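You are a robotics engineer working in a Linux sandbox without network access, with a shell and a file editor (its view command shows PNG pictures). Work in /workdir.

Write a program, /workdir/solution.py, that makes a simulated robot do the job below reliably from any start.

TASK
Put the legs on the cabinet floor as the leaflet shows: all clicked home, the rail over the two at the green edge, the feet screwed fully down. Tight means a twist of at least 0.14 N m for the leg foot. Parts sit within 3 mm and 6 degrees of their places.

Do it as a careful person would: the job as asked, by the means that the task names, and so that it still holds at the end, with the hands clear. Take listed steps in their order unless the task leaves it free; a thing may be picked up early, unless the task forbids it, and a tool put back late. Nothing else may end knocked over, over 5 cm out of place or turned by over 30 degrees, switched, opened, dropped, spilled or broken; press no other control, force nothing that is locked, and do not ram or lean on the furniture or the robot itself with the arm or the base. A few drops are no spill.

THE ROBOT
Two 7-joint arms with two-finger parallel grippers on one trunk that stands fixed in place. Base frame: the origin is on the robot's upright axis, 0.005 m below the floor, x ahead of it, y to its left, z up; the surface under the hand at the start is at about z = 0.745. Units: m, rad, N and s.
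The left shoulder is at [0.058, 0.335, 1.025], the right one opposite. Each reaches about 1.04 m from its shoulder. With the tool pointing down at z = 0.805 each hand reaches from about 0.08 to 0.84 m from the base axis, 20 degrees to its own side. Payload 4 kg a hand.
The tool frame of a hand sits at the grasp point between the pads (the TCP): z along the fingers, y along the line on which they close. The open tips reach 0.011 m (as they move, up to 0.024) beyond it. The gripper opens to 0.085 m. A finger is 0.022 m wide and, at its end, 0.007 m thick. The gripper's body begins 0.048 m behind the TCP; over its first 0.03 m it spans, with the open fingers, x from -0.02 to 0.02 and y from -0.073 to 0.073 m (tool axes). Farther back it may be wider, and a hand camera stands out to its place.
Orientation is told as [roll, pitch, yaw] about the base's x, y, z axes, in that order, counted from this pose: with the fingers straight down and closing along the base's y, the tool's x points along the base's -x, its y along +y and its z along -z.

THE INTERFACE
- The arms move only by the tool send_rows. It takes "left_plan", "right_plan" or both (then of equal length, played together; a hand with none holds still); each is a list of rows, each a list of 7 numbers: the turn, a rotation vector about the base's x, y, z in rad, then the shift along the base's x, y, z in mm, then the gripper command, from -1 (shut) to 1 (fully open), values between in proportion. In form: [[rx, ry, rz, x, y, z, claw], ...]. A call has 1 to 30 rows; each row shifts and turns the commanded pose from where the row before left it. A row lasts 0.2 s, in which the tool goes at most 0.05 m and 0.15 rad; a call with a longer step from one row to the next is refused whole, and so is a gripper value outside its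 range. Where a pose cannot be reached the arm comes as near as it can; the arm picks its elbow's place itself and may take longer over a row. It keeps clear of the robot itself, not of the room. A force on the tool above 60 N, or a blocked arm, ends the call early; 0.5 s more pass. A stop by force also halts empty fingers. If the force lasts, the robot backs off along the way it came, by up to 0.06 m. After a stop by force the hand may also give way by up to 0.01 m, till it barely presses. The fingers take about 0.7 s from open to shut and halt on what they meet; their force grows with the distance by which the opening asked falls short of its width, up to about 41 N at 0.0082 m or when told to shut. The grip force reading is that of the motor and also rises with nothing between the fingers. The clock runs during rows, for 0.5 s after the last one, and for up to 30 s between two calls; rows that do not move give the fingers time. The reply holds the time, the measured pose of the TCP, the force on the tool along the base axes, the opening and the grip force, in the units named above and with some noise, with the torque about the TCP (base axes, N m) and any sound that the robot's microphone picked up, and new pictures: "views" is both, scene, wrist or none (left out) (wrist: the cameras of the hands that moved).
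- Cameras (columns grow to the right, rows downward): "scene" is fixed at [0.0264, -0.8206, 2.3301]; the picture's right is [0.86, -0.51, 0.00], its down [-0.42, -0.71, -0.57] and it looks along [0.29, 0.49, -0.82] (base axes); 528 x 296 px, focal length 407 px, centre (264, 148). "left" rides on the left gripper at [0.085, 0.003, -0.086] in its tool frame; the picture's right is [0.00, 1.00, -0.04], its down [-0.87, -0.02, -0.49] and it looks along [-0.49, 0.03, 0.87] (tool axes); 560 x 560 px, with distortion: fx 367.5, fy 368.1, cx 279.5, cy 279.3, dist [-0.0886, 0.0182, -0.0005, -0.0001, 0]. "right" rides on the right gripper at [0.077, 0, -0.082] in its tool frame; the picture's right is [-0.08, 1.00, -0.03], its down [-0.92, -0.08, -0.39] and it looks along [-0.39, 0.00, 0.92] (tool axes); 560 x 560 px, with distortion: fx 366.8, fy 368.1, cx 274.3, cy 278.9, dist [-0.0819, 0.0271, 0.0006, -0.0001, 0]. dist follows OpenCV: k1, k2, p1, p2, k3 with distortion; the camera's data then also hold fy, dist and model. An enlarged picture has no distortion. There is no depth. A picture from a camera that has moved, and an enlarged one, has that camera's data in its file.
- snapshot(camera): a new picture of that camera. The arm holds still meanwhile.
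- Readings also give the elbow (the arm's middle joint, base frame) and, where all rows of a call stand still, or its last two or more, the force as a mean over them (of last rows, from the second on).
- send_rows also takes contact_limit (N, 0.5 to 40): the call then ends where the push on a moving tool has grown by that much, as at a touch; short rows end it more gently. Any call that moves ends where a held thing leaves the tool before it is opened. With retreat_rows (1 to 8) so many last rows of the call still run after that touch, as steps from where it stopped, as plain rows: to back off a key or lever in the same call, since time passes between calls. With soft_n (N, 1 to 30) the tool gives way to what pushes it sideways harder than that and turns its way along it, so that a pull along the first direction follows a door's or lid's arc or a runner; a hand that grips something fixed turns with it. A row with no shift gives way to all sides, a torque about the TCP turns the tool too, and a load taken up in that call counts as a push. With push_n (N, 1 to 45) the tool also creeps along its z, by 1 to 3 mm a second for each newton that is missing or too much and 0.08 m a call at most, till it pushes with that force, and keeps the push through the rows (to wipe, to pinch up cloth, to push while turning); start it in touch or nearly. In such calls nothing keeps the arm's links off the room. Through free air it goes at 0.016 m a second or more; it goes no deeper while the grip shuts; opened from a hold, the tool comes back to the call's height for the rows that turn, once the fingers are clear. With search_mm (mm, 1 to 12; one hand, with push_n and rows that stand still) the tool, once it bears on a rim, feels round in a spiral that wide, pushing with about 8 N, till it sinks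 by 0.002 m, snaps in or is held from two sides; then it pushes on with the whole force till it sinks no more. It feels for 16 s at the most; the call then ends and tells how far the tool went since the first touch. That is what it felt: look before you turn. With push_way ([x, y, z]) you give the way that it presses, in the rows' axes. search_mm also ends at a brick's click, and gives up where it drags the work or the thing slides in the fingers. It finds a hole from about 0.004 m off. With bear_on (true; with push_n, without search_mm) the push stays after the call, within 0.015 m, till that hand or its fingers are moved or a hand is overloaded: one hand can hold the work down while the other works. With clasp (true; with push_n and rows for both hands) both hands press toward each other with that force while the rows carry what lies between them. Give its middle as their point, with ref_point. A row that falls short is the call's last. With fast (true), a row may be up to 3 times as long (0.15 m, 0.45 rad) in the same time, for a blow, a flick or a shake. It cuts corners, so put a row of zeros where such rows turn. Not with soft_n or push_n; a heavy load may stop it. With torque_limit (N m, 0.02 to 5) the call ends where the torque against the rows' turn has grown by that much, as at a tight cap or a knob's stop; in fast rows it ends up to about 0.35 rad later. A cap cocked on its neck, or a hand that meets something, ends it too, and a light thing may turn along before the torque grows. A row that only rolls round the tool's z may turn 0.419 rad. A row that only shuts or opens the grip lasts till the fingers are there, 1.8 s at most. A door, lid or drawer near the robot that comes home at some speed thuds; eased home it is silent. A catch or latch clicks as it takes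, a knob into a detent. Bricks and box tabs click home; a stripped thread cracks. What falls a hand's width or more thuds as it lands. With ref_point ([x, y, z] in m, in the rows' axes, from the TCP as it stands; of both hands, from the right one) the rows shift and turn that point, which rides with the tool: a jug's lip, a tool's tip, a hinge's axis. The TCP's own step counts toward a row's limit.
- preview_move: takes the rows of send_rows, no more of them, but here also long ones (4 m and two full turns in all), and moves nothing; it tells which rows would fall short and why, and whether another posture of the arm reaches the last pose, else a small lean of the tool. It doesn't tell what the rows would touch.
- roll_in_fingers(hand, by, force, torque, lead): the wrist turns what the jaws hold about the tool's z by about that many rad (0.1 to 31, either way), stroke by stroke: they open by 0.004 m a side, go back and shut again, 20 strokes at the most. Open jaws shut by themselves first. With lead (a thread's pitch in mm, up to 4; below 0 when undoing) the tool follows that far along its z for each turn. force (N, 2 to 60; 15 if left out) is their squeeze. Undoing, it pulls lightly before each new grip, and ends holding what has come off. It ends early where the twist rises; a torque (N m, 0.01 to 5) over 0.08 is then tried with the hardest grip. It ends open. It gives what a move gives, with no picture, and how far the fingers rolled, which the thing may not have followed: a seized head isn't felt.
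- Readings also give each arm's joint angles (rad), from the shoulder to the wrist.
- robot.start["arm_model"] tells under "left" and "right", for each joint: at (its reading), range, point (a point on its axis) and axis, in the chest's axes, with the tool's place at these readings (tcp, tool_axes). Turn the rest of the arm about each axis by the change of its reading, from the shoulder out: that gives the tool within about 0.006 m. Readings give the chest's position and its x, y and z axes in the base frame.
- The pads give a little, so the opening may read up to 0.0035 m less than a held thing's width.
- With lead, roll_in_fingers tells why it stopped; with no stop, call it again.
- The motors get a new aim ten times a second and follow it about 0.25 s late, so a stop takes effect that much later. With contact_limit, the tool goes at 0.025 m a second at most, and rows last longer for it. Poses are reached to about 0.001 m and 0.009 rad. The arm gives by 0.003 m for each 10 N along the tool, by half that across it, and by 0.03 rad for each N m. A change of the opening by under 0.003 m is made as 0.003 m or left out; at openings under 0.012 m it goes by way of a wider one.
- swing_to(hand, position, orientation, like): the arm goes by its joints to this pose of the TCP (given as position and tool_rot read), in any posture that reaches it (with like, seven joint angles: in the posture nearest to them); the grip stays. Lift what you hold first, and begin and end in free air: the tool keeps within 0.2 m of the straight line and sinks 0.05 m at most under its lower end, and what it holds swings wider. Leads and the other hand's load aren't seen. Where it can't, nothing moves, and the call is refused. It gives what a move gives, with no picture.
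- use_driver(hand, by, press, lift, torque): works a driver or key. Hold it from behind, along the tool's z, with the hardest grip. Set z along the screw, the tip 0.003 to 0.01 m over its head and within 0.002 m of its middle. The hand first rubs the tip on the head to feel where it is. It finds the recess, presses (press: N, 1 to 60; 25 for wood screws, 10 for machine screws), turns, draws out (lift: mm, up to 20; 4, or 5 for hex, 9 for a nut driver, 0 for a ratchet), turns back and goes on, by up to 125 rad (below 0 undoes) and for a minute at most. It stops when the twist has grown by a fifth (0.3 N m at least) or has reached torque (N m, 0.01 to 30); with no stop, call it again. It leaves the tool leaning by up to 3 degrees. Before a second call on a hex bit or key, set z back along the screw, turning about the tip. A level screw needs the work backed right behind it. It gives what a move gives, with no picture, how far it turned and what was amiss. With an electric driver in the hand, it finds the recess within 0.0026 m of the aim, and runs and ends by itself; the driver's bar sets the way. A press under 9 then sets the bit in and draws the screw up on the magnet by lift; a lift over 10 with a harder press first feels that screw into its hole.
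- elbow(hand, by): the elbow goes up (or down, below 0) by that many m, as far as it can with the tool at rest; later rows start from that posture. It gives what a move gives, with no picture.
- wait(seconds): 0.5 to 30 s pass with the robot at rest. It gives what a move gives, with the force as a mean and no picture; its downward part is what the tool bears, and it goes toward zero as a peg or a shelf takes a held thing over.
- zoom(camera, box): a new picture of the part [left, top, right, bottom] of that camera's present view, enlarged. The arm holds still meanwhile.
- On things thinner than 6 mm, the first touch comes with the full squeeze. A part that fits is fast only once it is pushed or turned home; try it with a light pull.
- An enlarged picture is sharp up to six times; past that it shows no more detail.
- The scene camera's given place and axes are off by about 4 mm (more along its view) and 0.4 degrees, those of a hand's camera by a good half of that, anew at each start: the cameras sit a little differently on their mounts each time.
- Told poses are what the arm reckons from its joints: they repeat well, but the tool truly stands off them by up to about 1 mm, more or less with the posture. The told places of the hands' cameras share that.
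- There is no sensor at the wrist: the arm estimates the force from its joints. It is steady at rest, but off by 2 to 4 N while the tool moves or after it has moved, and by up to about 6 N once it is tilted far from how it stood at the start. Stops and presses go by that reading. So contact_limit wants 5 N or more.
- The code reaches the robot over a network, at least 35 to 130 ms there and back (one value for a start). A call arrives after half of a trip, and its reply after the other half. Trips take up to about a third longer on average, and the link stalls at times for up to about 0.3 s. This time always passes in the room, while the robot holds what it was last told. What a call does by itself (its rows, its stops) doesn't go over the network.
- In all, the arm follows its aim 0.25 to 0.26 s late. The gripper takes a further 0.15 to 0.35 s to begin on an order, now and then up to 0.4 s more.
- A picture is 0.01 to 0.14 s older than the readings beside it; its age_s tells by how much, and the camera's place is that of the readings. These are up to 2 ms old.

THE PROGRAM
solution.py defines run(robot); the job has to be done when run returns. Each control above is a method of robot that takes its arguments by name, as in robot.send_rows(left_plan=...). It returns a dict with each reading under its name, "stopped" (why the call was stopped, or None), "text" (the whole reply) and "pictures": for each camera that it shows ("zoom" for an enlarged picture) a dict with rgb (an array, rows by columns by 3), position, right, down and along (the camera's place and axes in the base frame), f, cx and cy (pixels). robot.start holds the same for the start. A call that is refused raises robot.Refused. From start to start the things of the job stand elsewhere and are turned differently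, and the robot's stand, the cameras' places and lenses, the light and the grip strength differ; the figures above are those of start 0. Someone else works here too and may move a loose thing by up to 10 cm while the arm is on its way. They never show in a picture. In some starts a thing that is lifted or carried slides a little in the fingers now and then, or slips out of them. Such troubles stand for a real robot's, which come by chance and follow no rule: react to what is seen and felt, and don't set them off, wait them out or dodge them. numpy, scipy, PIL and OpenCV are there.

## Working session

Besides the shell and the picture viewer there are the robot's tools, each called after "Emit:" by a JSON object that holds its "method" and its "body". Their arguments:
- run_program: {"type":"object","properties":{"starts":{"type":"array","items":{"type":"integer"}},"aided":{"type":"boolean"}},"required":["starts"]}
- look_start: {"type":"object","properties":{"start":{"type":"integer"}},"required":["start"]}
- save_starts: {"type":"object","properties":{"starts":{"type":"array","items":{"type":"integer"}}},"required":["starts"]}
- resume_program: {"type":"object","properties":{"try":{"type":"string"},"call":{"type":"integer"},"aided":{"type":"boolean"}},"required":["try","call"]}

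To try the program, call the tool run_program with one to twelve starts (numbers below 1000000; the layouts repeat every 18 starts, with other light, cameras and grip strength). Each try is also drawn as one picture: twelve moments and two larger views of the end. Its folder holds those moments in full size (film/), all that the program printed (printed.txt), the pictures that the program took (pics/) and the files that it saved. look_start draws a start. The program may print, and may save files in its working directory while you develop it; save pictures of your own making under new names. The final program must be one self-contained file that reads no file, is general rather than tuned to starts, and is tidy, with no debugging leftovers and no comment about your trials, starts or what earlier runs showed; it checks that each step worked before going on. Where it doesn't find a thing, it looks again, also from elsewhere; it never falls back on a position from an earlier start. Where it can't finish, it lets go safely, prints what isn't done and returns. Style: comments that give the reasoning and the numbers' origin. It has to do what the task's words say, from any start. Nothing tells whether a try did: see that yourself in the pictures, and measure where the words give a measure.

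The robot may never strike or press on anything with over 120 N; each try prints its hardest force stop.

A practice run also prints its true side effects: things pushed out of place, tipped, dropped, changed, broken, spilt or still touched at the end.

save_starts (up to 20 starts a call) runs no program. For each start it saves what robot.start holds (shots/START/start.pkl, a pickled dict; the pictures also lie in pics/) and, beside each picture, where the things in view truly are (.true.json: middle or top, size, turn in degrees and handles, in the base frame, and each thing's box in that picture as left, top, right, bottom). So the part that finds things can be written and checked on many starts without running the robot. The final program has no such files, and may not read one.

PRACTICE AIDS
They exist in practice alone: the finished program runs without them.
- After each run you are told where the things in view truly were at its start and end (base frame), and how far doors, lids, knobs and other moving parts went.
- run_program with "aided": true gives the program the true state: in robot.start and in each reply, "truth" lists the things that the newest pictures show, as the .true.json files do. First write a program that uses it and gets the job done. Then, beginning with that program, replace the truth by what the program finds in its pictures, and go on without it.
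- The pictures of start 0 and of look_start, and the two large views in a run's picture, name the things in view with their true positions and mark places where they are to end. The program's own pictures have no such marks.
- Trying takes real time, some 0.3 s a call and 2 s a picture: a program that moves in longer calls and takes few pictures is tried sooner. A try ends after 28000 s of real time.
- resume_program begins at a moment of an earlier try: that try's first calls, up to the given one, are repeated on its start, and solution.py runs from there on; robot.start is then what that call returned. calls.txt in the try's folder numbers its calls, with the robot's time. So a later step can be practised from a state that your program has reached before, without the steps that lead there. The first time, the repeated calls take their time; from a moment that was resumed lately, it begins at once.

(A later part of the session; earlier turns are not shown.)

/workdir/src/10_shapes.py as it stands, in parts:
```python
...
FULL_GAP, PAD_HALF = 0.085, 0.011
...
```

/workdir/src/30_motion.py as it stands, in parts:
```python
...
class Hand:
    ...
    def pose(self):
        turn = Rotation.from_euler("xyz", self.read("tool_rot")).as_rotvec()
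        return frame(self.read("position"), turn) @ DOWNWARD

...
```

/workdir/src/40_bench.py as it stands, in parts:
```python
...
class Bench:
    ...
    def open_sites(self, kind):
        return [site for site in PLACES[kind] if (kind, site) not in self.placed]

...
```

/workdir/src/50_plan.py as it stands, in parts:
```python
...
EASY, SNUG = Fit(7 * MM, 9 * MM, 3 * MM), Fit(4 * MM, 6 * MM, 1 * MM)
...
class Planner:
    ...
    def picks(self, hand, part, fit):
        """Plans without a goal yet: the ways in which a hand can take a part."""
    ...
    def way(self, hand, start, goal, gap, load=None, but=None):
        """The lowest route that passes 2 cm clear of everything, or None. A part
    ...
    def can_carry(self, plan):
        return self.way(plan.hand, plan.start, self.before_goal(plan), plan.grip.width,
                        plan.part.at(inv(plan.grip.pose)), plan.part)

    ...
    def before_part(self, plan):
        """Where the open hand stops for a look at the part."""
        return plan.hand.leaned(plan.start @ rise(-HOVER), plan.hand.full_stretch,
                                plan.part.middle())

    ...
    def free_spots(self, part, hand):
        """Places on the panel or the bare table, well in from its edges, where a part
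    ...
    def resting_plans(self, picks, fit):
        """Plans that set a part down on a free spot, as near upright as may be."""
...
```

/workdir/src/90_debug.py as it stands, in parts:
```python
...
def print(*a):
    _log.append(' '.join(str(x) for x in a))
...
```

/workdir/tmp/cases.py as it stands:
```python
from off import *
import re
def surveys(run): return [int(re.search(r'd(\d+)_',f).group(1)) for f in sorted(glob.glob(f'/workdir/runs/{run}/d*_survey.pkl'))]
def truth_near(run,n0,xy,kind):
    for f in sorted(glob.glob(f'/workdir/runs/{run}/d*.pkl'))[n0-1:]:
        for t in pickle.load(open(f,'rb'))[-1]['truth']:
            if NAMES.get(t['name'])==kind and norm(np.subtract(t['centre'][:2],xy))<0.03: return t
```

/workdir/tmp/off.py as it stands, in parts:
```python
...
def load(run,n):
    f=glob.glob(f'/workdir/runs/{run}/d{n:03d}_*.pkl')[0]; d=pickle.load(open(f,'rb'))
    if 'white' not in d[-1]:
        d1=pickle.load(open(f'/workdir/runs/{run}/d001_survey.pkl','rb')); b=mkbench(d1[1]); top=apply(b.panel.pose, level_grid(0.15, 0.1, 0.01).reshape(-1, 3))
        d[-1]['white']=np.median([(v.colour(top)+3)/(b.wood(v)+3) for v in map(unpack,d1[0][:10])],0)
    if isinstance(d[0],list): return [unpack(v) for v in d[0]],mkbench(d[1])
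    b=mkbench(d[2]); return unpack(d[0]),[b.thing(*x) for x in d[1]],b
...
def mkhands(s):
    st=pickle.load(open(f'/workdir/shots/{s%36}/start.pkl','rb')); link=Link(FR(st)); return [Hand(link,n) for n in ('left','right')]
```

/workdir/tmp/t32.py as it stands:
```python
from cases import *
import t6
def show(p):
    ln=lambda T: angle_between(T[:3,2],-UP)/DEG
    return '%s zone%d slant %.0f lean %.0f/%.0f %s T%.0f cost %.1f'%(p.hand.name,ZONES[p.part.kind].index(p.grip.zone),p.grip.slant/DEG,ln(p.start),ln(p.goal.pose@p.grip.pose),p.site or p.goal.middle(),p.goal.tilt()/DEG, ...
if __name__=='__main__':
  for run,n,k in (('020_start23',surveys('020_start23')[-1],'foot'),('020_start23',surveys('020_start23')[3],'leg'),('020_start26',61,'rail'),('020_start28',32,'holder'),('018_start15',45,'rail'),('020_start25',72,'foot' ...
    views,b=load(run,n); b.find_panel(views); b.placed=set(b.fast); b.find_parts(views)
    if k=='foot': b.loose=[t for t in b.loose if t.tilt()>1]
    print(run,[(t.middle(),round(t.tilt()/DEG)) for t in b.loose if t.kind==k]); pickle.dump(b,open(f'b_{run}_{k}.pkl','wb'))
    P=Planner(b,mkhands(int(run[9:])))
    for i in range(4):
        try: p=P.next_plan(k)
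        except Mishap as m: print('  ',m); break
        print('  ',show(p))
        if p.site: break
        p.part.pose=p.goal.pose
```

```bash
cd /workdir/tmp && cat > t33.py <<'EOF'
from t32 import *
b=pickle.load(open('b_020_start23_leg.pkl','rb')); P=Planner(b,mkhands(23)); part=[t for t in b.loose if t.kind=='leg'][0]
print(part.pose[:3,2],b.open_sites('leg'))
for fit in (EASY,SNUG):
  for h in P.hands:
    pk=P.picks(h,part,fit); rp=P.resting_plans(pk,fit)
    print(h.name,len(pk),[(round(c,1),s[:2].round(2)) for c,s in P.free_spots(part,h)],len(rp))
    for p in rp: print('   ',show(p),bool(P.way(h,h.rest,P.before_part(p),FULL_GAP)),bool(P.can_carry(p)))
EOF
python3 t33.py | sed -E 's/np.float64//g; s/array//g'
```

```text
[0.239 0.968 0.076] [(125, -90)]
left 27 [((0.8), ([0.57, 0.04])), ((1.9), ([ 0.58, -0.05])), ((2.0), ([0.45, 0.3 ])), ((2.0), ([0.54, 0.31])), ((2.0), ([0.78, 0.  ])), ((2.2), ([0.63, 0.32]))] 6
    left zone0 slant 45 lean 41/45 [0.566 0.042 0.817] T0 cost 3.8 False True
    left zone0 slant 45 lean 41/45 [ 0.575 -0.048  0.817] T0 cost 4.9 False False
    left zone0 slant -45 lean 41/45 [0.448 0.301 0.798] T0 cost 5.3 False False
    left zone0 slant 45 lean 41/45 [0.538 0.311 0.798] T0 cost 5.2 False False
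    left zone0 slant 45 lean 41/45 [0.781 0.004 0.798] T0 cost 4.7 False False
    left zone0 slant 45 lean 41/45 [0.627 0.32  0.798] T0 cost 5.2 False False
right 0 [((0.8), ([0.57, 0.04])), ((1.7), ([ 0.8 , -0.15])), ((1.9), ([ 0.79, -0.06])), ((1.9), ([ 0.84, -0.26])), ((1.9), ([ 0.58, -0.05])), ((2.0), ([0.45, 0.3 ]))] 0
left 30 [((0.8), ([0.57, 0.04])), ((1.9), ([ 0.58, -0.05])), ((2.0), ([0.45, 0.3 ])), ((2.0), ([0.54, 0.31])), ((2.0), ([0.78, 0.  ])), ((2.2), ([0.63, 0.32]))] 6
    left zone0 slant 45 lean 41/45 [0.566 0.042 0.817] T0 cost 3.7 False True
    left zone0 slant 45 lean 41/45 [ 0.575 -0.048  0.817] T0 cost 4.8 False False
    left zone0 slant 45 lean 41/45 [0.448 0.301 0.798] T0 cost 5.2 False False
    left zone0 slant 45 lean 41/45 [0.538 0.311 0.798] T0 cost 5.1 False False
    left zone0 slant 45 lean 41/45 [0.781 0.004 0.798] T0 cost 4.7 False False
    left zone0 slant 45 lean 41/45 [0.627 0.32  0.798] T0 cost 5.1 False False
right 0 [((0.8), ([0.57, 0.04])), ((1.7), ([ 0.8 , -0.15])), ((1.9), ([ 0.79, -0.06])), ((1.9), ([ 0.84, -0.26])), ((1.9), ([ 0.58, -0.05])), ((2.0), ([0.45, 0.3 ]))] 0
```

```bash
cd /workdir && ls && wc -l src/*.py && cat build.py && cat src/00_head.py src/10_shapes.py
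```

```text
build.py
lg
lg2
lib0.py
pics
runs
shots
solution.py
src
start0
tmp
  111 src/00_head.py
  162 src/10_shapes.py
  356 src/20_vision.py
  228 src/30_motion.py
  297 src/40_bench.py
  243 src/50_plan.py
  427 src/60_job.py
   83 src/90_debug.py
 1907 total
import glob,re,sys
final='final' in sys.argv
s=''.join(open(f).read() for f in sorted(glob.glob('/workdir/src/[0-8]*.py' if final else '/workdir/src/*.py')))
if final: s=re.sub(r'^ *note(_\w+)?\(.*\n','',s,flags=re.M)
for a in sys.argv[1:]:
    if '=' in a: s+='\n'+a+'\n'
open('/workdir/solution.py','w').write(s); compile(s,'solution.py','exec'); print(len(s.splitlines()),'lines')
"""Put four legs on a cabinet floor: holders, legs, plinth rail, feet.

The order is the leaflet's. The panel's sixteen holes calibrate both hand
cameras and give the size of the kit; all parts are then found by fitting
their known outlines to hand camera pictures. Each part is looked at before
it is taken, again in the fingers, and is checked when it is in place. After
a mishap the table is surveyed anew and the step is done again.

Poses are 4 x 4 matrices in the base frame. Units: m, rad, N.
"""
import copy
import itertools
from collections import namedtuple

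import cv2
import numpy as np
from numpy.linalg import inv, norm
from scipy.optimize import least_squares
from scipy.spatial.transform import Rotation

MM = 0.001
DEG = np.pi / 180
UP = np.array([0.0, 0.0, 1.0])
DOWNWARD = np.diag([-1.0, 1.0, -1.0, 1.0])  # the tool at roll = pitch = yaw = 0


class Mishap(Exception):
    """A step did not go as planned; the caller looks again and retries."""


# ------------------------------------------------------------------ poses

def frame(position=(0, 0, 0), rotvec=(0, 0, 0)):
    pose = np.eye(4)
    pose[:3, :3] = cv2.Rodrigues(np.asarray(rotvec, float))[0]
    pose[:3, 3] = position
    return pose


def spin(angle):
    return frame(rotvec=UP * angle)


def pitch(angle):
    return frame(rotvec=(0, angle, 0))


def rise(height):
    return frame(UP * height)


def apply(pose, points):
    return np.asarray(points) @ pose[:3, :3].T + pose[:3, 3]


def about(point, rotvec):
    """The motion that turns about a point."""
    return frame(point, rotvec) @ frame(-np.asarray(point))


def rotvec_of(pose):
    return Rotation.from_matrix(pose[:3, :3]).as_rotvec()


def unit(vectors):
    return vectors / (norm(vectors, axis=-1, keepdims=True) + 1e-12)


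def dot(a, b):
    return (a * b).sum(-1)


def angle_between(a, b):
    return np.arccos(np.clip(dot(a, b), -1, 1))


def shortest_turn(a, b):
    """The rotation vector that takes direction a to direction b."""
    return unit(np.cross(a, b)) * angle_between(a, b)


def wrap(angle):
    return (angle + np.pi) % (2 * np.pi) - np.pi


def apart(a, b):
    return norm(a[:3, 3] - b[:3, 3])


def ramp(values, zero, one):
    return np.clip((values - zero) / (one - zero), 0, 1)


def turns(step, whole=360):
    """Angles round the circle, step and whole in degrees."""
    return np.arange(0, whole, step) * DEG


def cube(reach):
    """All whole-numbered vectors up to reach along each axis."""
    return np.array(list(itertools.product(range(-reach, reach + 1), repeat=3)))


def level_grid(half_x, half_y, step):
    """Level offsets on a grid, as an array of rows x columns x 3."""
    xs, ys = (np.arange(-round(half / step), round(half / step) + 1) * step
              for half in (half_x, half_y))
    x, y = np.meshgrid(xs, ys, indexing="ij")
    return np.stack([x, y, 0 * x], axis=-1)


# ----------------------------------------------------------------- shapes
# The kit's measures are in mm for a panel of the size on its label, 368 x 284,
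# and come from close-up pictures. All parts of a kit share one scale factor.
# A part's z is its axis, from its lowest point, as it stands when mounted.
# The panel's origin is the middle of its top; y points away from the green edge.

PANEL_HALF, PANEL_THICKNESS, MAT_THICKNESS = (184, 142), 16, 3
SITES = [(-125, -90), (125, -90), (-125, 90), (125, 90)]  # green edge first
PEGS = [(-26, -20), (26, -20), (-26, 20), (26, 20)]
HOLES = np.array([(x + dx, y + dy, 0) for x, y in SITES for dx, dy in PEGS]) * MM
# Height of each part's origin over the panel when it is home: the pegs are 9
# long, the socket's floor 5 thick, the leg's collar at 62, its shoulder at 85.
SEAT = {"holder": -9, "leg": 5, "rail": 5 + 62, "foot": 5 + 85}
# How far over its seat a part first meets what it goes into or onto.
ENTRY = {"holder": 9, "leg": 20, "rail": 105 - 62, "foot": 105 - 85}
# A part is in its site when it is no higher than this over its seat: a holder's
# tapered pegs bind at 4 to 6, a leg slides to 2, a foot meets the thread at 5 to 9.
SUNK = {"holder": 6, "leg": 7, "rail": 5, "foot": 12}
THREAD_PITCH = 2.5


class Piece:
    """A convex piece: its vertices, and a box or cylinder round them."""

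    def __init__(self, vertices, is_round=False):
        self.vertices, self.is_round = np.asarray(vertices, float), is_round
        low, high = self.vertices.min(0), self.vertices.max(0)
        self.middle, self.half = (low + high) / 2, (high - low) / 2

    def distance(self, points):
        offset = points - self.middle
        out = np.abs(offset) - self.half
        if self.is_round:
            radial = np.hypot(offset[:, 0], offset[:, 1]) - self.half[0]
            out = np.column_stack([radial, out[:, 2]])
        return norm(np.maximum(out, 0), axis=1) + np.minimum(out.max(1), 0)


# solids: what it is made of; dark: those that show as one dark silhouette;
# faces: flat outlines that show from above (from its +z) whatever lies behind.
Shape = namedtuple("Shape", "solids dark faces")


def make_shapes(scale):
    def box(half_x, half_y, low, high):
        corners = itertools.product((-half_x, half_x), (-half_y, half_y), {low, high})
        return Piece(np.array(list(corners)) * scale * MM)

    def lathe(*profile, at=(0, 0), sides=40):
        angles = np.arange(sides) * 2 * np.pi / sides
        points = [(at[0] + r * np.cos(a), at[1] + r * np.sin(a), z)
                  for r, z in profile for a in angles]
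        return Piece(np.array(points) * scale * MM, is_round=True)

    # The plate's edges are rounded, so it shows a little under 70 x 56 x 5.
    holder = [box(34.8, 27.8, 10.3, 13.2), lathe((21.7, 14), (21.7, 34))]
    holder += [lathe((2, 0), (3.5, 2), (3.5, 10), at=peg, sides=10) for peg in PEGS]
    leg = [lathe((15, 0), (16.5, 1.5), (16.5, 83.5), (15, 85)),
           lathe((16.5, 54), (20.8, 59), (20.8, 62)), lathe((11.7, 85), (11.7, 102), (9, 105))]
    foot = [lathe((16.5, 0), (16.5, 22)), lathe((27.25, 23), (27.25, 34))]
    rail_holes = [lathe((18, 9), at=(x, 0)) for x in (-125, 125)]
    return {
        "holder": Shape(holder, holder, [lathe((21.7, 34)), lathe((18.7, 34))]),
        "leg": Shape(leg, leg, []),
        "foot": Shape(foot, foot, []),
        "rail": Shape([box(160, 26, 0, 9), box(75, 7, 9, 21)], [],
                      [box(159.5, 25.8, 9, 9)] + rail_holes),
        "panel": Shape([box(*PANEL_HALF, -PANEL_THICKNESS, 0)], [], [box(*PANEL_HALF, 0, 0)]),
        "panel top": Shape([box(PANEL_HALF[0] - 5, PANEL_HALF[1] - 5, 0, 0)], [], []),
        "holes": Shape([], [], [lathe((3.5, 0), at=peg, sides=16) for peg in PEGS]),
    }


def leaflet_shape(scale):
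    """An A3 sheet, y up its face from the lower edge, with the stand behind it."""
    corners = np.array(list(itertools.product((-0.21, 0.21), (0, 0.305), (0, -0.17)))) * scale
    return Shape([Piece(corners)], [], [Piece(corners[::2])])


class Thing:
    def __init__(self, kind, shape, pose):
        self.kind, self.shape, self.pose = kind, shape, pose

    def at(self, pose):
        return Thing(self.kind, self.shape, pose)

    def vertices(self):
        return apply(self.pose, np.vstack([p.vertices for p in self.shape.solids]))

    def middle(self):
        own = np.vstack([p.vertices for p in self.shape.solids])
        return apply(self.pose, (own.min(0) + own.max(0)) / 2)

    def balls(self):
        """Points (x, y, z, 0), 2 cm apart at most, that stand for it."""
        spans = [[np.linspace(m - h, m + h, int(h / 0.01) + 2) for m, h in zip(p.middle, p.half)]
                 for p in self.shape.solids]
        points = [point for span in spans for point in itertools.product(*span)]
        return np.pad(apply(self.pose, points), ((0, 0), (0, 1)))

    def lowest(self):
        return self.vertices()[:, 2].min()

    def highest(self):
        return self.vertices()[:, 2].max()

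    def set_on(self, spot):
        """The thing, shifted so that it rests with its middle over this spot."""
        return self.at(frame(spot - np.append(self.middle()[:2], self.lowest())) @ self.pose)

    def tilt(self):
        return angle_between(self.pose[:3, 2], UP)

    def distance(self, points):
        own = (points.reshape(-1, 3) - self.pose[:3, 3]) @ self.pose[:3, :3]
        result = Piece(np.vstack([p.vertices for p in self.shape.solids])).distance(own)
        near = result < 0.05  # farther off, the box round it all is exact enough
        if near.any():
            result[near] = np.min([piece.distance(own[near]) for piece in self.shape.solids], axis=0)
        return result.reshape(points.shape[:-1])


# The gripper, in tool axes.
FULL_GAP, PAD_HALF = 0.085, 0.011


def tip_reach(gap):
    """How far the tips stand beyond the TCP. The fingers swing on links of
    57 mm, which gives the data sheet's 11 mm when open and 24 mm at most."""
    return 0.024 - 0.057 + np.sqrt(0.057 ** 2 - (gap / 2 - 0.0063) ** 2)


def gripper_hulls(gap):
    """Convex vertex sets that cover the gripper in its own camera's picture."""
    y, z = gap / 2, tip_reach(gap)
    finger = [(PAD_HALF, y, z), (PAD_HALF, y + 0.007, z), (0.008, y + 0.014, z - 0.012),
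              (PAD_HALF, y, z - 0.04), (PAD_HALF, y + 0.018, z - 0.04)]
    links = [(0.018, y - 0.002, z - 0.042), (0.018, y + 0.034, z - 0.042),
             (0.018, 0.073, -0.09), (0.018, 0.004, -0.09)]
    palm = [(0.02, 0, -0.048), (0.02, 0.04, -0.048), (0.035, 0, -0.08), (0.035, 0.04, -0.08)]
    return [np.vstack([np.array(hull) * (flip, side, 1) for flip in (-1, 1)])
            for hull in (finger, links, palm) for side in (-1, 1)]


def gripper_balls(gap, width=None):
    """Balls (x, y, z, radius) that cover the hand as it shuts from gap to width."""
    y, z = gap / 2, tip_reach(gap if width is None else width)
    half = [(x, y + 0.0035, z - back, 0.004) for x in (-0.0075, 0, 0.0075)
            for back in (0.0035, 0.011)]
    half += [(x, y + r, z - back, r) for x in (-0.004, 0.004)
             for back, r in ((0.02, 0.008), (0.031, 0.009), (0.043, 0.011))]
    half += [(0, y + 0.018, z - 0.06, 0.019), (0, y, z - 0.063, 0.021),
             (0, 0.055, -0.065, 0.02), (0, 0.052, -0.088, 0.022),
             (0.068, 0.032, -0.143, 0.028)]  # the last: the wrist's sensor bar
    balls = [(x, side * y, z, r) for x, y, z, r in half for side in (-1, 1)]
    balls += [(0.088, 0, -0.098, 0.03), (0.06, 0, -0.11, 0.018),  # camera and bracket
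              (-0.046, 0, -0.09, 0.027), (-0.046, 0, -0.112, 0.027)]  # cable box
    balls += [(0, 0, -0.095, 0.044)]
    balls += [(0, 0, -back, 0.054) for back in np.arange(0.14, 0.33, 0.035)]  # wrist
    return np.array(balls)
```

```bash
cd /workdir && cat src/20_vision.py
```

```text
# ----------------------------------------------------------------- vision

def sample(image, pixels):
    """Image values at an array of pixel places (a x b x 2), 0 outside."""
    return cv2.remap(image, pixels.astype(np.float32), None, cv2.INTER_LINEAR)


class View:
    """One picture of a hand's camera, with the hand's state at that time."""

    def __init__(self, picture, hand_name, tool, gap, correction):
        self.hand_name, self.tool, self.gap = hand_name, tool, gap
        self.rgb = np.asarray(picture["rgb"], np.uint8)
        self.told = frame(picture["position"])
        self.told[:3, :3] = np.column_stack([picture[k] for k in ("right", "down", "along")])
        self.focal = np.array([picture["f"], picture.get("fy", picture["f"])])
        self.centre = np.array([picture["cx"], picture["cy"]])
        self.dist = np.array(picture.get("dist", np.zeros(5)), float)
        self.tones = {}
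        self.correct(correction)

    def correct(self, correction):
        """Set the camera's true pose, and mask what the gripper hides."""
        self.pose = self.told @ correction
        self.eye = self.pose[:3, 3]
        clear = np.pad(np.ones(np.array(self.rgb.shape[:2]) - 2, np.uint8), 1)
        for hull in gripper_hulls(self.gap):
            pixels = self.project(apply(self.tool, hull)).astype(np.int32)
            cv2.fillConvexPoly(clear, cv2.convexHull(pixels), 0)
        self.clear = cv2.erode(clear, np.ones((7, 7), np.uint8))

    def project(self, points, pose=None):
        pose = self.pose if pose is None else pose
        local = (points - pose[:3, 3]) @ pose[:3, :3]
        depth = np.maximum(local[..., 2], 0.005)
        x, y = local[..., 0] / depth, local[..., 1] / depth
        k1, k2, p1, p2, k3 = self.dist
        r = np.minimum(x * x + y * y, 2.5)  # the polynomial holds only in the picture
        gain = 1 + r * (k1 + r * (k2 + r * k3))
        bent = [x * gain + 2 * p1 * x * y + p2 * (r + 2 * x * x),
                y * gain + 2 * p2 * x * y + p1 * (r + 2 * y * y)]
        return np.stack(bent, axis=-1) * self.focal + self.centre

    def on_plane(self, pixels, height):
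        """Where the rays through these pixels meet a level plane."""
        bent = ((pixels - self.centre) / self.focal).reshape(-1, 1, 2)
        flat = cv2.undistortPoints(bent, np.eye(3), self.dist)[:, 0]
        rays = np.column_stack([flat, np.ones(len(flat))]) @ self.pose[:3, :3].T
        return self.eye + rays * (height - self.eye[2]) / np.minimum(rays[:, 2:], -0.05)

    def shows(self, points):
        return sample(self.clear, self.project(points)[None])[0] > 0

    def colour(self, points):
        """The median colour at those of the points that show."""
        pixels = self.project(points[self.shows(points)])
        return np.median(sample(self.rgb, pixels[None])[0] if len(pixels) else self.rgb[0], axis=0)

    def cover(self, things):
        """The mask of the pixels that these things take up, and two more all round."""
        mask = np.zeros_like(self.clear)
        for thing in things:
            for piece in thing.shape.solids:
                rim, _ = Cone(self, thing, piece).points(5 * MM)
                cv2.fillPoly(mask, [self.project(rim).astype(np.int32)], 1)
        return cv2.dilate(mask, np.ones((5, 5), np.uint8)) > 0

    def without(self, things):
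        other = copy.copy(self)
        other.clear = self.clear * ~self.cover(things)
        return other

    def sort_tones(self, wood, white, hidden):
        """Make maps of what is "dark" plastic, of what is "pale" and of "edges", each
        with a mask that leaves out the gripper and the hidden pixels.

        The wood's colour in this very picture cancels exposure and colour cast;
        white is the panel's colour over the wood's. Grey things are as much bluer
        than the wood as the panel is, shadows are not. The dark plastic has up to
        0.6 of the panel's brightness, the rail some 0.9 and half of that in shade."""
        ratio = (cv2.GaussianBlur(self.rgb.astype(np.float32), (0, 0), 0.8) + 3) / (wood + 3)
        red, blue = ratio[..., 0], ratio[..., 2]
        light, greyness = red / white[0], np.log(blue / red) / np.log(white[2] / white[0])
        dark = np.maximum(ramp(red, 0.5, 0.33), ramp(light, 0.72, 0.6) * ramp(greyness, 0.35, 0.7))
        burnt_out = ramp(self.rgb[..., 2].astype(float), 235, 250)
        pale = np.maximum(ramp(light, 0.38, 0.52) * ramp(greyness, 0.3, 0.55), burnt_out)
        edges = np.sqrt(ramp(np.hypot(*np.gradient(np.log(ratio.mean(2)))), 0, 0.06))
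        self.tones = {name: (np.dstack([tone, self.clear * ~hidden]) * 255).astype(np.uint8)
                      for name, tone in (("dark", dark), ("pale", pale), ("edges", edges))}


class Cone:
    """The rays from a camera that graze a convex piece."""

    def __init__(self, view, thing, piece):
        vertices = apply(thing.pose, piece.vertices)
        local = (vertices - view.eye) @ view.pose[:3, :3]
        flat = (local[:, :2] / np.maximum(local[:, 2:], 0.005)).astype(np.float32)
        self.eye = view.eye
        self.corners = vertices[cv2.convexHull(flat, returnPoints=False)[:, 0]]
        self.sides = np.roll(self.corners, -1, axis=0) - self.corners
        self.normals = unit(np.cross(self.sides, self.corners - self.eye))

    def points(self, spacing):
        """Evenly spaced points of the outline, and their outward normals."""
        lengths = norm(np.cross(self.sides, unit(self.corners - self.eye)), axis=1) + 1e-9
        ends = np.cumsum(lengths)
        count = max(3, int(ends[-1] / spacing))
        along = (np.arange(count) + 0.5) * ends[-1] / count
        i = np.searchsorted(ends, along)
        share = 1 - (ends[i] - along) / lengths[i]
        return self.corners[i] + self.sides[i] * share[:, None], self.normals[i]

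    def holds(self, points, margin):
        return ((points - self.eye) @ self.normals.T).max(1) < margin


def outline(view, layers, spacing, most_faces=None):
    """The edges that things should show: points, outward normals, and whether
    the inside is dark. layers holds lists of things, the nearest list first.
    The dark pieces of a layer merge into one silhouette."""
    found, nearer = [(np.zeros((0, 3)), np.zeros((0, 3)), np.zeros(0, bool))], []
    for things in layers:
        dark = [Cone(view, t, p) for t in things for p in t.shape.dark]
        faces = [Cone(view, t, p) for t in things for p in t.shape.faces[:most_faces]
                 if unit(view.eye - t.pose[:3, 3]) @ t.pose[:3, 2] > 0.3]
        for cone in dark + faces:
            points, normals = cone.points(spacing)
            is_dark = cone in dark
            keep = np.ones(len(points), bool)
            for other in nearer:
                keep &= ~other.holds(points, 1.5 * MM)
            for other in dark if is_dark else []:
                if other is not cone:
                    keep &= ~other.holds(points + normals * 0.5 * MM, 0)
            found.append((points[keep], normals[keep], np.full(keep.sum(), is_dark)))
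        if things is not layers[-1]:
            nearer += [Cone(view, t, p) for t in things for p in t.shape.solids]
    return [np.concatenate(column) for column in zip(*found)]


def find_edges(view, layers, reach):
    """Search across each expected edge, up to reach either way. Returns the
    points, normals, offsets found (nan for none) and the size of a pixel there."""
    points, normals, dark = outline(view, layers, 2 * MM)
    if len(points):
        shown = view.shows(points + normals * MM) & view.shows(points - normals * MM)
        points, normals, dark = points[shown], normals[shown], dark[shown]
    if not len(points):
        return points, normals, np.zeros(0), np.zeros(0)
    pixel = (points - view.eye) @ view.pose[:3, 2] / view.focal[0]
    span = max(reach / np.median(pixel), 2.5)
    steps = np.arange(-int(2 * span) - 3, int(2 * span) + 4) / 2
    offsets = pixel[:, None] * steps
    places = view.project(points[:, None] + normals[:, None] * offsets[..., None])
    # The root evens out the grain, and weighs edges in shade like those in light.
    values = sample(cv2.GaussianBlur(np.sqrt(view.rgb, dtype=np.float32), (0, 0), 0.8), places)
    change = values[:, 4:] - values[:, :-4]
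    strength = norm(change, axis=2) * sample(view.clear, places)[:, 2:-2]
    strength[dark[:, None] & (change[..., 0] < 0)] *= 0.3  # seldom is the ground darker
    before, here, after = strength[:, :-2], strength[:, 1:-1], strength[:, 2:]
    peaks = (here >= before) & (here > after) & (here > 0.45)  # well over the grain
    merit = peaks * np.sqrt(here) * np.exp(-0.5 * (steps[3:-3] / span) ** 2)
    best = np.arange(len(points)), merit.argmax(1)
    bend = np.minimum(before[best] - 2 * here[best] + after[best], -1e-6)
    found = (steps[3:-3][best[1]] + 0.25 * (before[best] - after[best]) / bend) * pixel
    return points, normals, np.where(merit[best] > 0, found, np.nan), pixel


def fit_edges(views, layers, axes, spread, reach):
    """Move things as one body till their edges lie on those in the pictures.

    spread: how far they may be off along and about the axes of the pose axes.
    Returns the motion, and the share of the expected edges that was found."""
    spread, state, motion, share = np.asarray(spread, float), np.zeros(6), np.eye(4), 0.0
    for shrink in (1, 0.7, 0.5, 0.3, 0.2, 0.1, 0.05):
        moved = [[t.at(motion @ t.pose) for t in things] for things in layers]
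        edges = [find_edges(view, moved, reach * shrink) for view in views]
        points, normals, offsets, pixel = (np.concatenate(c) for c in zip(*edges))
        seen = ~np.isnan(offsets)
        if seen.sum() < 15:
            return motion, 0.0
        points, normals, offsets, pixel = points[seen], normals[seen], offsets[seen], pixel[seen]
        local, normals = apply(inv(axes), points) - state[:3], normals @ axes[:3, :3]
        slopes = np.hstack([normals, np.cross(local, normals)]) * spread
        tolerance = np.maximum(np.maximum(pixel, 0.5 * MM), reach * shrink / 2)
        step = np.zeros(6)
        for _ in range(5):
            # Neighbouring points share their errors, so each counts as good to 1 mm.
            weights = 1 / (1 + ((offsets - slopes @ step) / tolerance) ** 2) ** 2 / MM ** 2
            step = np.linalg.solve((slopes.T * weights) @ slopes + np.eye(6),
                                   (slopes.T * weights) @ offsets - state / (spread + 1e-12))
        state += step * spread
        motion = axes @ frame(state[:3], state[3:]) @ inv(axes)
        share = (np.abs(offsets - slopes @ step) < 1.5 * tolerance).sum() / len(seen)
    return motion, share


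def best_fit(views, guesses, axes, margin=0.03):
    """Fit a thing from one (guess, spread) after another, till its edges show well;
    a later guess has to do better by the margin. Returns (share, thing)."""
    best = -1, None
    for guess, spread in guesses:
        motion, share = fit_edges(views, [[guess]], axes, spread, max(spread[:3]) + 1.5 * MM)
        if share > best[0] + margin:
            best = share, guess.at(motion @ guess.pose)
        if best[0] > 0.8:
            break
    return best


def score_of(entry):
    return entry[0]


def chart(views, grid, tone):
    """The mean tone at each point of a grid; one view alone counts for less."""
    tones, masks = np.moveaxis([sample(v.tones[tone], v.project(grid)) / 255 for v in views], -1, 0)
    return (tones * masks).sum(0) / np.maximum(masks.sum(0), 1.5)


def half_stencil(shape, yaw, step):
    """A filter for a chart of edges: it answers to the +y half of a shape's faces."""
    half = int(norm(shape.faces[0].half) / step) + 10
    lines = [np.int32(apply(spin(yaw), face.vertices)[:, 1::-1] / step + half + 0.5)
             for face in shape.faces]
    drawn = np.zeros((2 * half + 1, 2 * half + 1), np.float32)
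    cv2.polylines(drawn, [cv2.convexHull(line) for line in lines], True, 1)
    drawn *= level_grid(half, half, 1) @ spin(yaw)[:3, 1] > 0
    return cv2.GaussianBlur(drawn, (0, 0), 1) - cv2.GaussianBlur(drawn, (0, 0), 3)


def match_outline(views, candidates, band, shifts=np.zeros((1, 3))):
    """For each candidate, the shift at which its tone lies a band's width inside
    its outline and not outside. Returns (score up to 1, the shifted thing) for
    each, the best first."""
    ranked = []
    for thing in candidates:
        tone = "dark" if thing.shape.dark else "pale"
        total, count, most = np.zeros(len(shifts)), np.zeros(len(shifts)), 1
        for view in views:
            points, normals, _ = outline(view, [[thing]], 1.5 * band, int(tone == "pale"))
            if not len(points):
                continue
            inside, outside = (
                sample(view.tones[tone], view.project(points + normals * d + shifts[:, None]))
                for d in (-band, band))
            known = np.minimum(inside[..., 1], outside[..., 1]) / 255
            total += (known * (inside[..., 0].astype(float) - outside[..., 0])).sum(1) / 255
            count += known.sum(1)
            most = max(most, len(points))
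        scores = total / np.maximum(count, 0.8 * most)  # a scrap of outline proves little
        best = scores.argmax()
        ranked.append((scores[best], thing.at(frame(shifts[best]) @ thing.pose)))
    return sorted(ranked, key=score_of, reverse=True)


def tumble(views, thing):
    """Turn and shift a thing by ever smaller steps to where its outline fits best."""
    for size in (1, 1, 0.5, 0.5, 0.25):
        things = [thing.at(about(thing.middle(), axis * size * 16 * DEG) @ thing.pose)
                  for axis in cube(1)]
        _, thing = match_outline(views, things, (2 + 3 * size) * MM, cube(2) * size * 4 * MM)[0]
    return thing


def dark_spots(view):
    """The middles (pixels) of small, compact, dark spots on a pale ground."""
    grey = cv2.GaussianBlur(view.rgb.mean(2, dtype=np.float32), (0, 0), 0.7)
    ground = cv2.morphologyEx(grey, cv2.MORPH_CLOSE, np.ones((21, 21), np.uint8))
    depth = 1 - grey / np.maximum(ground, 1)
    count, labels, stats, _ = cv2.connectedComponentsWithStats((depth > 0.33).astype(np.uint8))
    spots = []
    for i in range(1, count):
        x, y, width, height, area = stats[i]
        if not (6 <= area <= 300 and area > 0.5 * width * height and min(x, y) > 2):
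            continue
        window = np.s_[y - 2:y + height + 2, x - 2:x + width + 2]
        if view.clear[window].all() and ground[window].min() > 70:
            near = cv2.dilate((labels[window] == i).astype(np.uint8), np.ones((3, 3), np.uint8))
            # Clipped, so that the shading inside a hole does not pull its middle aside.
            m = cv2.moments(np.clip((depth[window] - 0.15) / 0.35, 0, 1) * near)
            spots.append((x - 2 + m["m10"] / m["m00"], y - 2 + m["m01"] / m["m00"]))
    return np.array(spots).reshape(-1, 2)


def match_hole_pattern(view, height):
    """The panel's pose (up to a half turn) and scale from one picture, or None.

    Each pair of spots is tried as two neighbouring holes. Places in the plane
    are complex numbers here, so that one factor both turns and scales."""
    pixels = dark_spots(view)
    if len(pixels) < 11:
        return None
    spots = view.on_plane(pixels, height)[:, :2] @ (1, 1j)
    holes = HOLES[:, :2] @ (1, 1j)
    best, most = None, 10  # more than two sites' worth of holes
    for a, b in itertools.combinations(spots, 2):
        first_guess = (b - a) / (holes[1] - holes[0])
        if not 0.8 < abs(first_guess) < 1.2:
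            continue
        for hole in holes[::2]:
            factor, origin = first_guess, a - first_guess * hole
            for tolerance in (10 * MM, 4 * MM):
                gaps = np.abs(spots[:, None] - (origin + factor * holes))
                hit = gaps.min(0) < tolerance
                if hit.sum() < 7:
                    break
                factor, origin = np.polyfit(holes[hit], spots[gaps.argmin(0)[hit]], 1)
            if hit.sum() > most:
                most = hit.sum()
                best = frame((origin.real, origin.imag, height), UP * np.angle(factor)), abs(factor)
    return best


def calibrate(views, panel, scale, height_doubt):
    """Adjust the panel's pose, the kit's scale and both cameras' seats to the
    holes seen in all views. Returns the pose, the scale and {hand: correction}."""
    names = sorted({view.hand_name for view in views})
    spots = [dark_spots(view) for view in views]
    # From the robot's data: a camera sits some 3 mm and 0.25 degrees off, and
    # the tool stands up to 1 mm off its told place, anew in each posture.
    spread = np.concatenate([[1, 1, height_doubt, 1, 1],
                             np.tile([3 * MM] * 3 + [0.25 * DEG] * 3, len(names)),
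                             np.full(3 * len(views), 0.4 * MM)])

    def unpack(state):
        seats = state[5:5 + 6 * len(names)].reshape(-1, 2, 3)
        return (panel @ frame(state[:3], UP * state[3]), scale + state[4],
                {name: frame(*seat) for name, seat in zip(names, seats)})

    def expected(state):
        pose, size, seats = unpack(state)
        slips = state[5 + 6 * len(names):].reshape(-1, 3)
        return [view.project(apply(pose, HOLES * size) + slip, view.told @ seats[view.hand_name])
                for view, slip in zip(views, slips)]

    def misfit(state, pairs):
        errors = [(at[hit] - seen).ravel() for at, (hit, seen) in zip(expected(state), pairs)]
        return np.concatenate([np.concatenate(errors) / 0.3, state / spread])  # 0.3 px a hole

    state = np.zeros(len(spread))
    for tolerance in (18, 6, 1.5):  # px; the first is half the way to the next hole
        pairs = []
        for at, seen in zip(expected(state), spots):
            seen = np.vstack([seen, (1e6, 1e6)])
            gaps = norm(seen[:, None] - at, axis=2)
            hit = gaps.min(0) < tolerance
            pairs.append((hit, seen[gaps.argmin(0)[hit]]))
        state = least_squares(misfit, state, args=(pairs,), loss="soft_l1", f_scale=2,
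                              x_scale=MM).x
    if sum(hit.sum() for hit, _ in pairs) < 5 * len(views):
        raise Mishap("the panel's holes do not agree between the pictures")
    return unpack(state)
```

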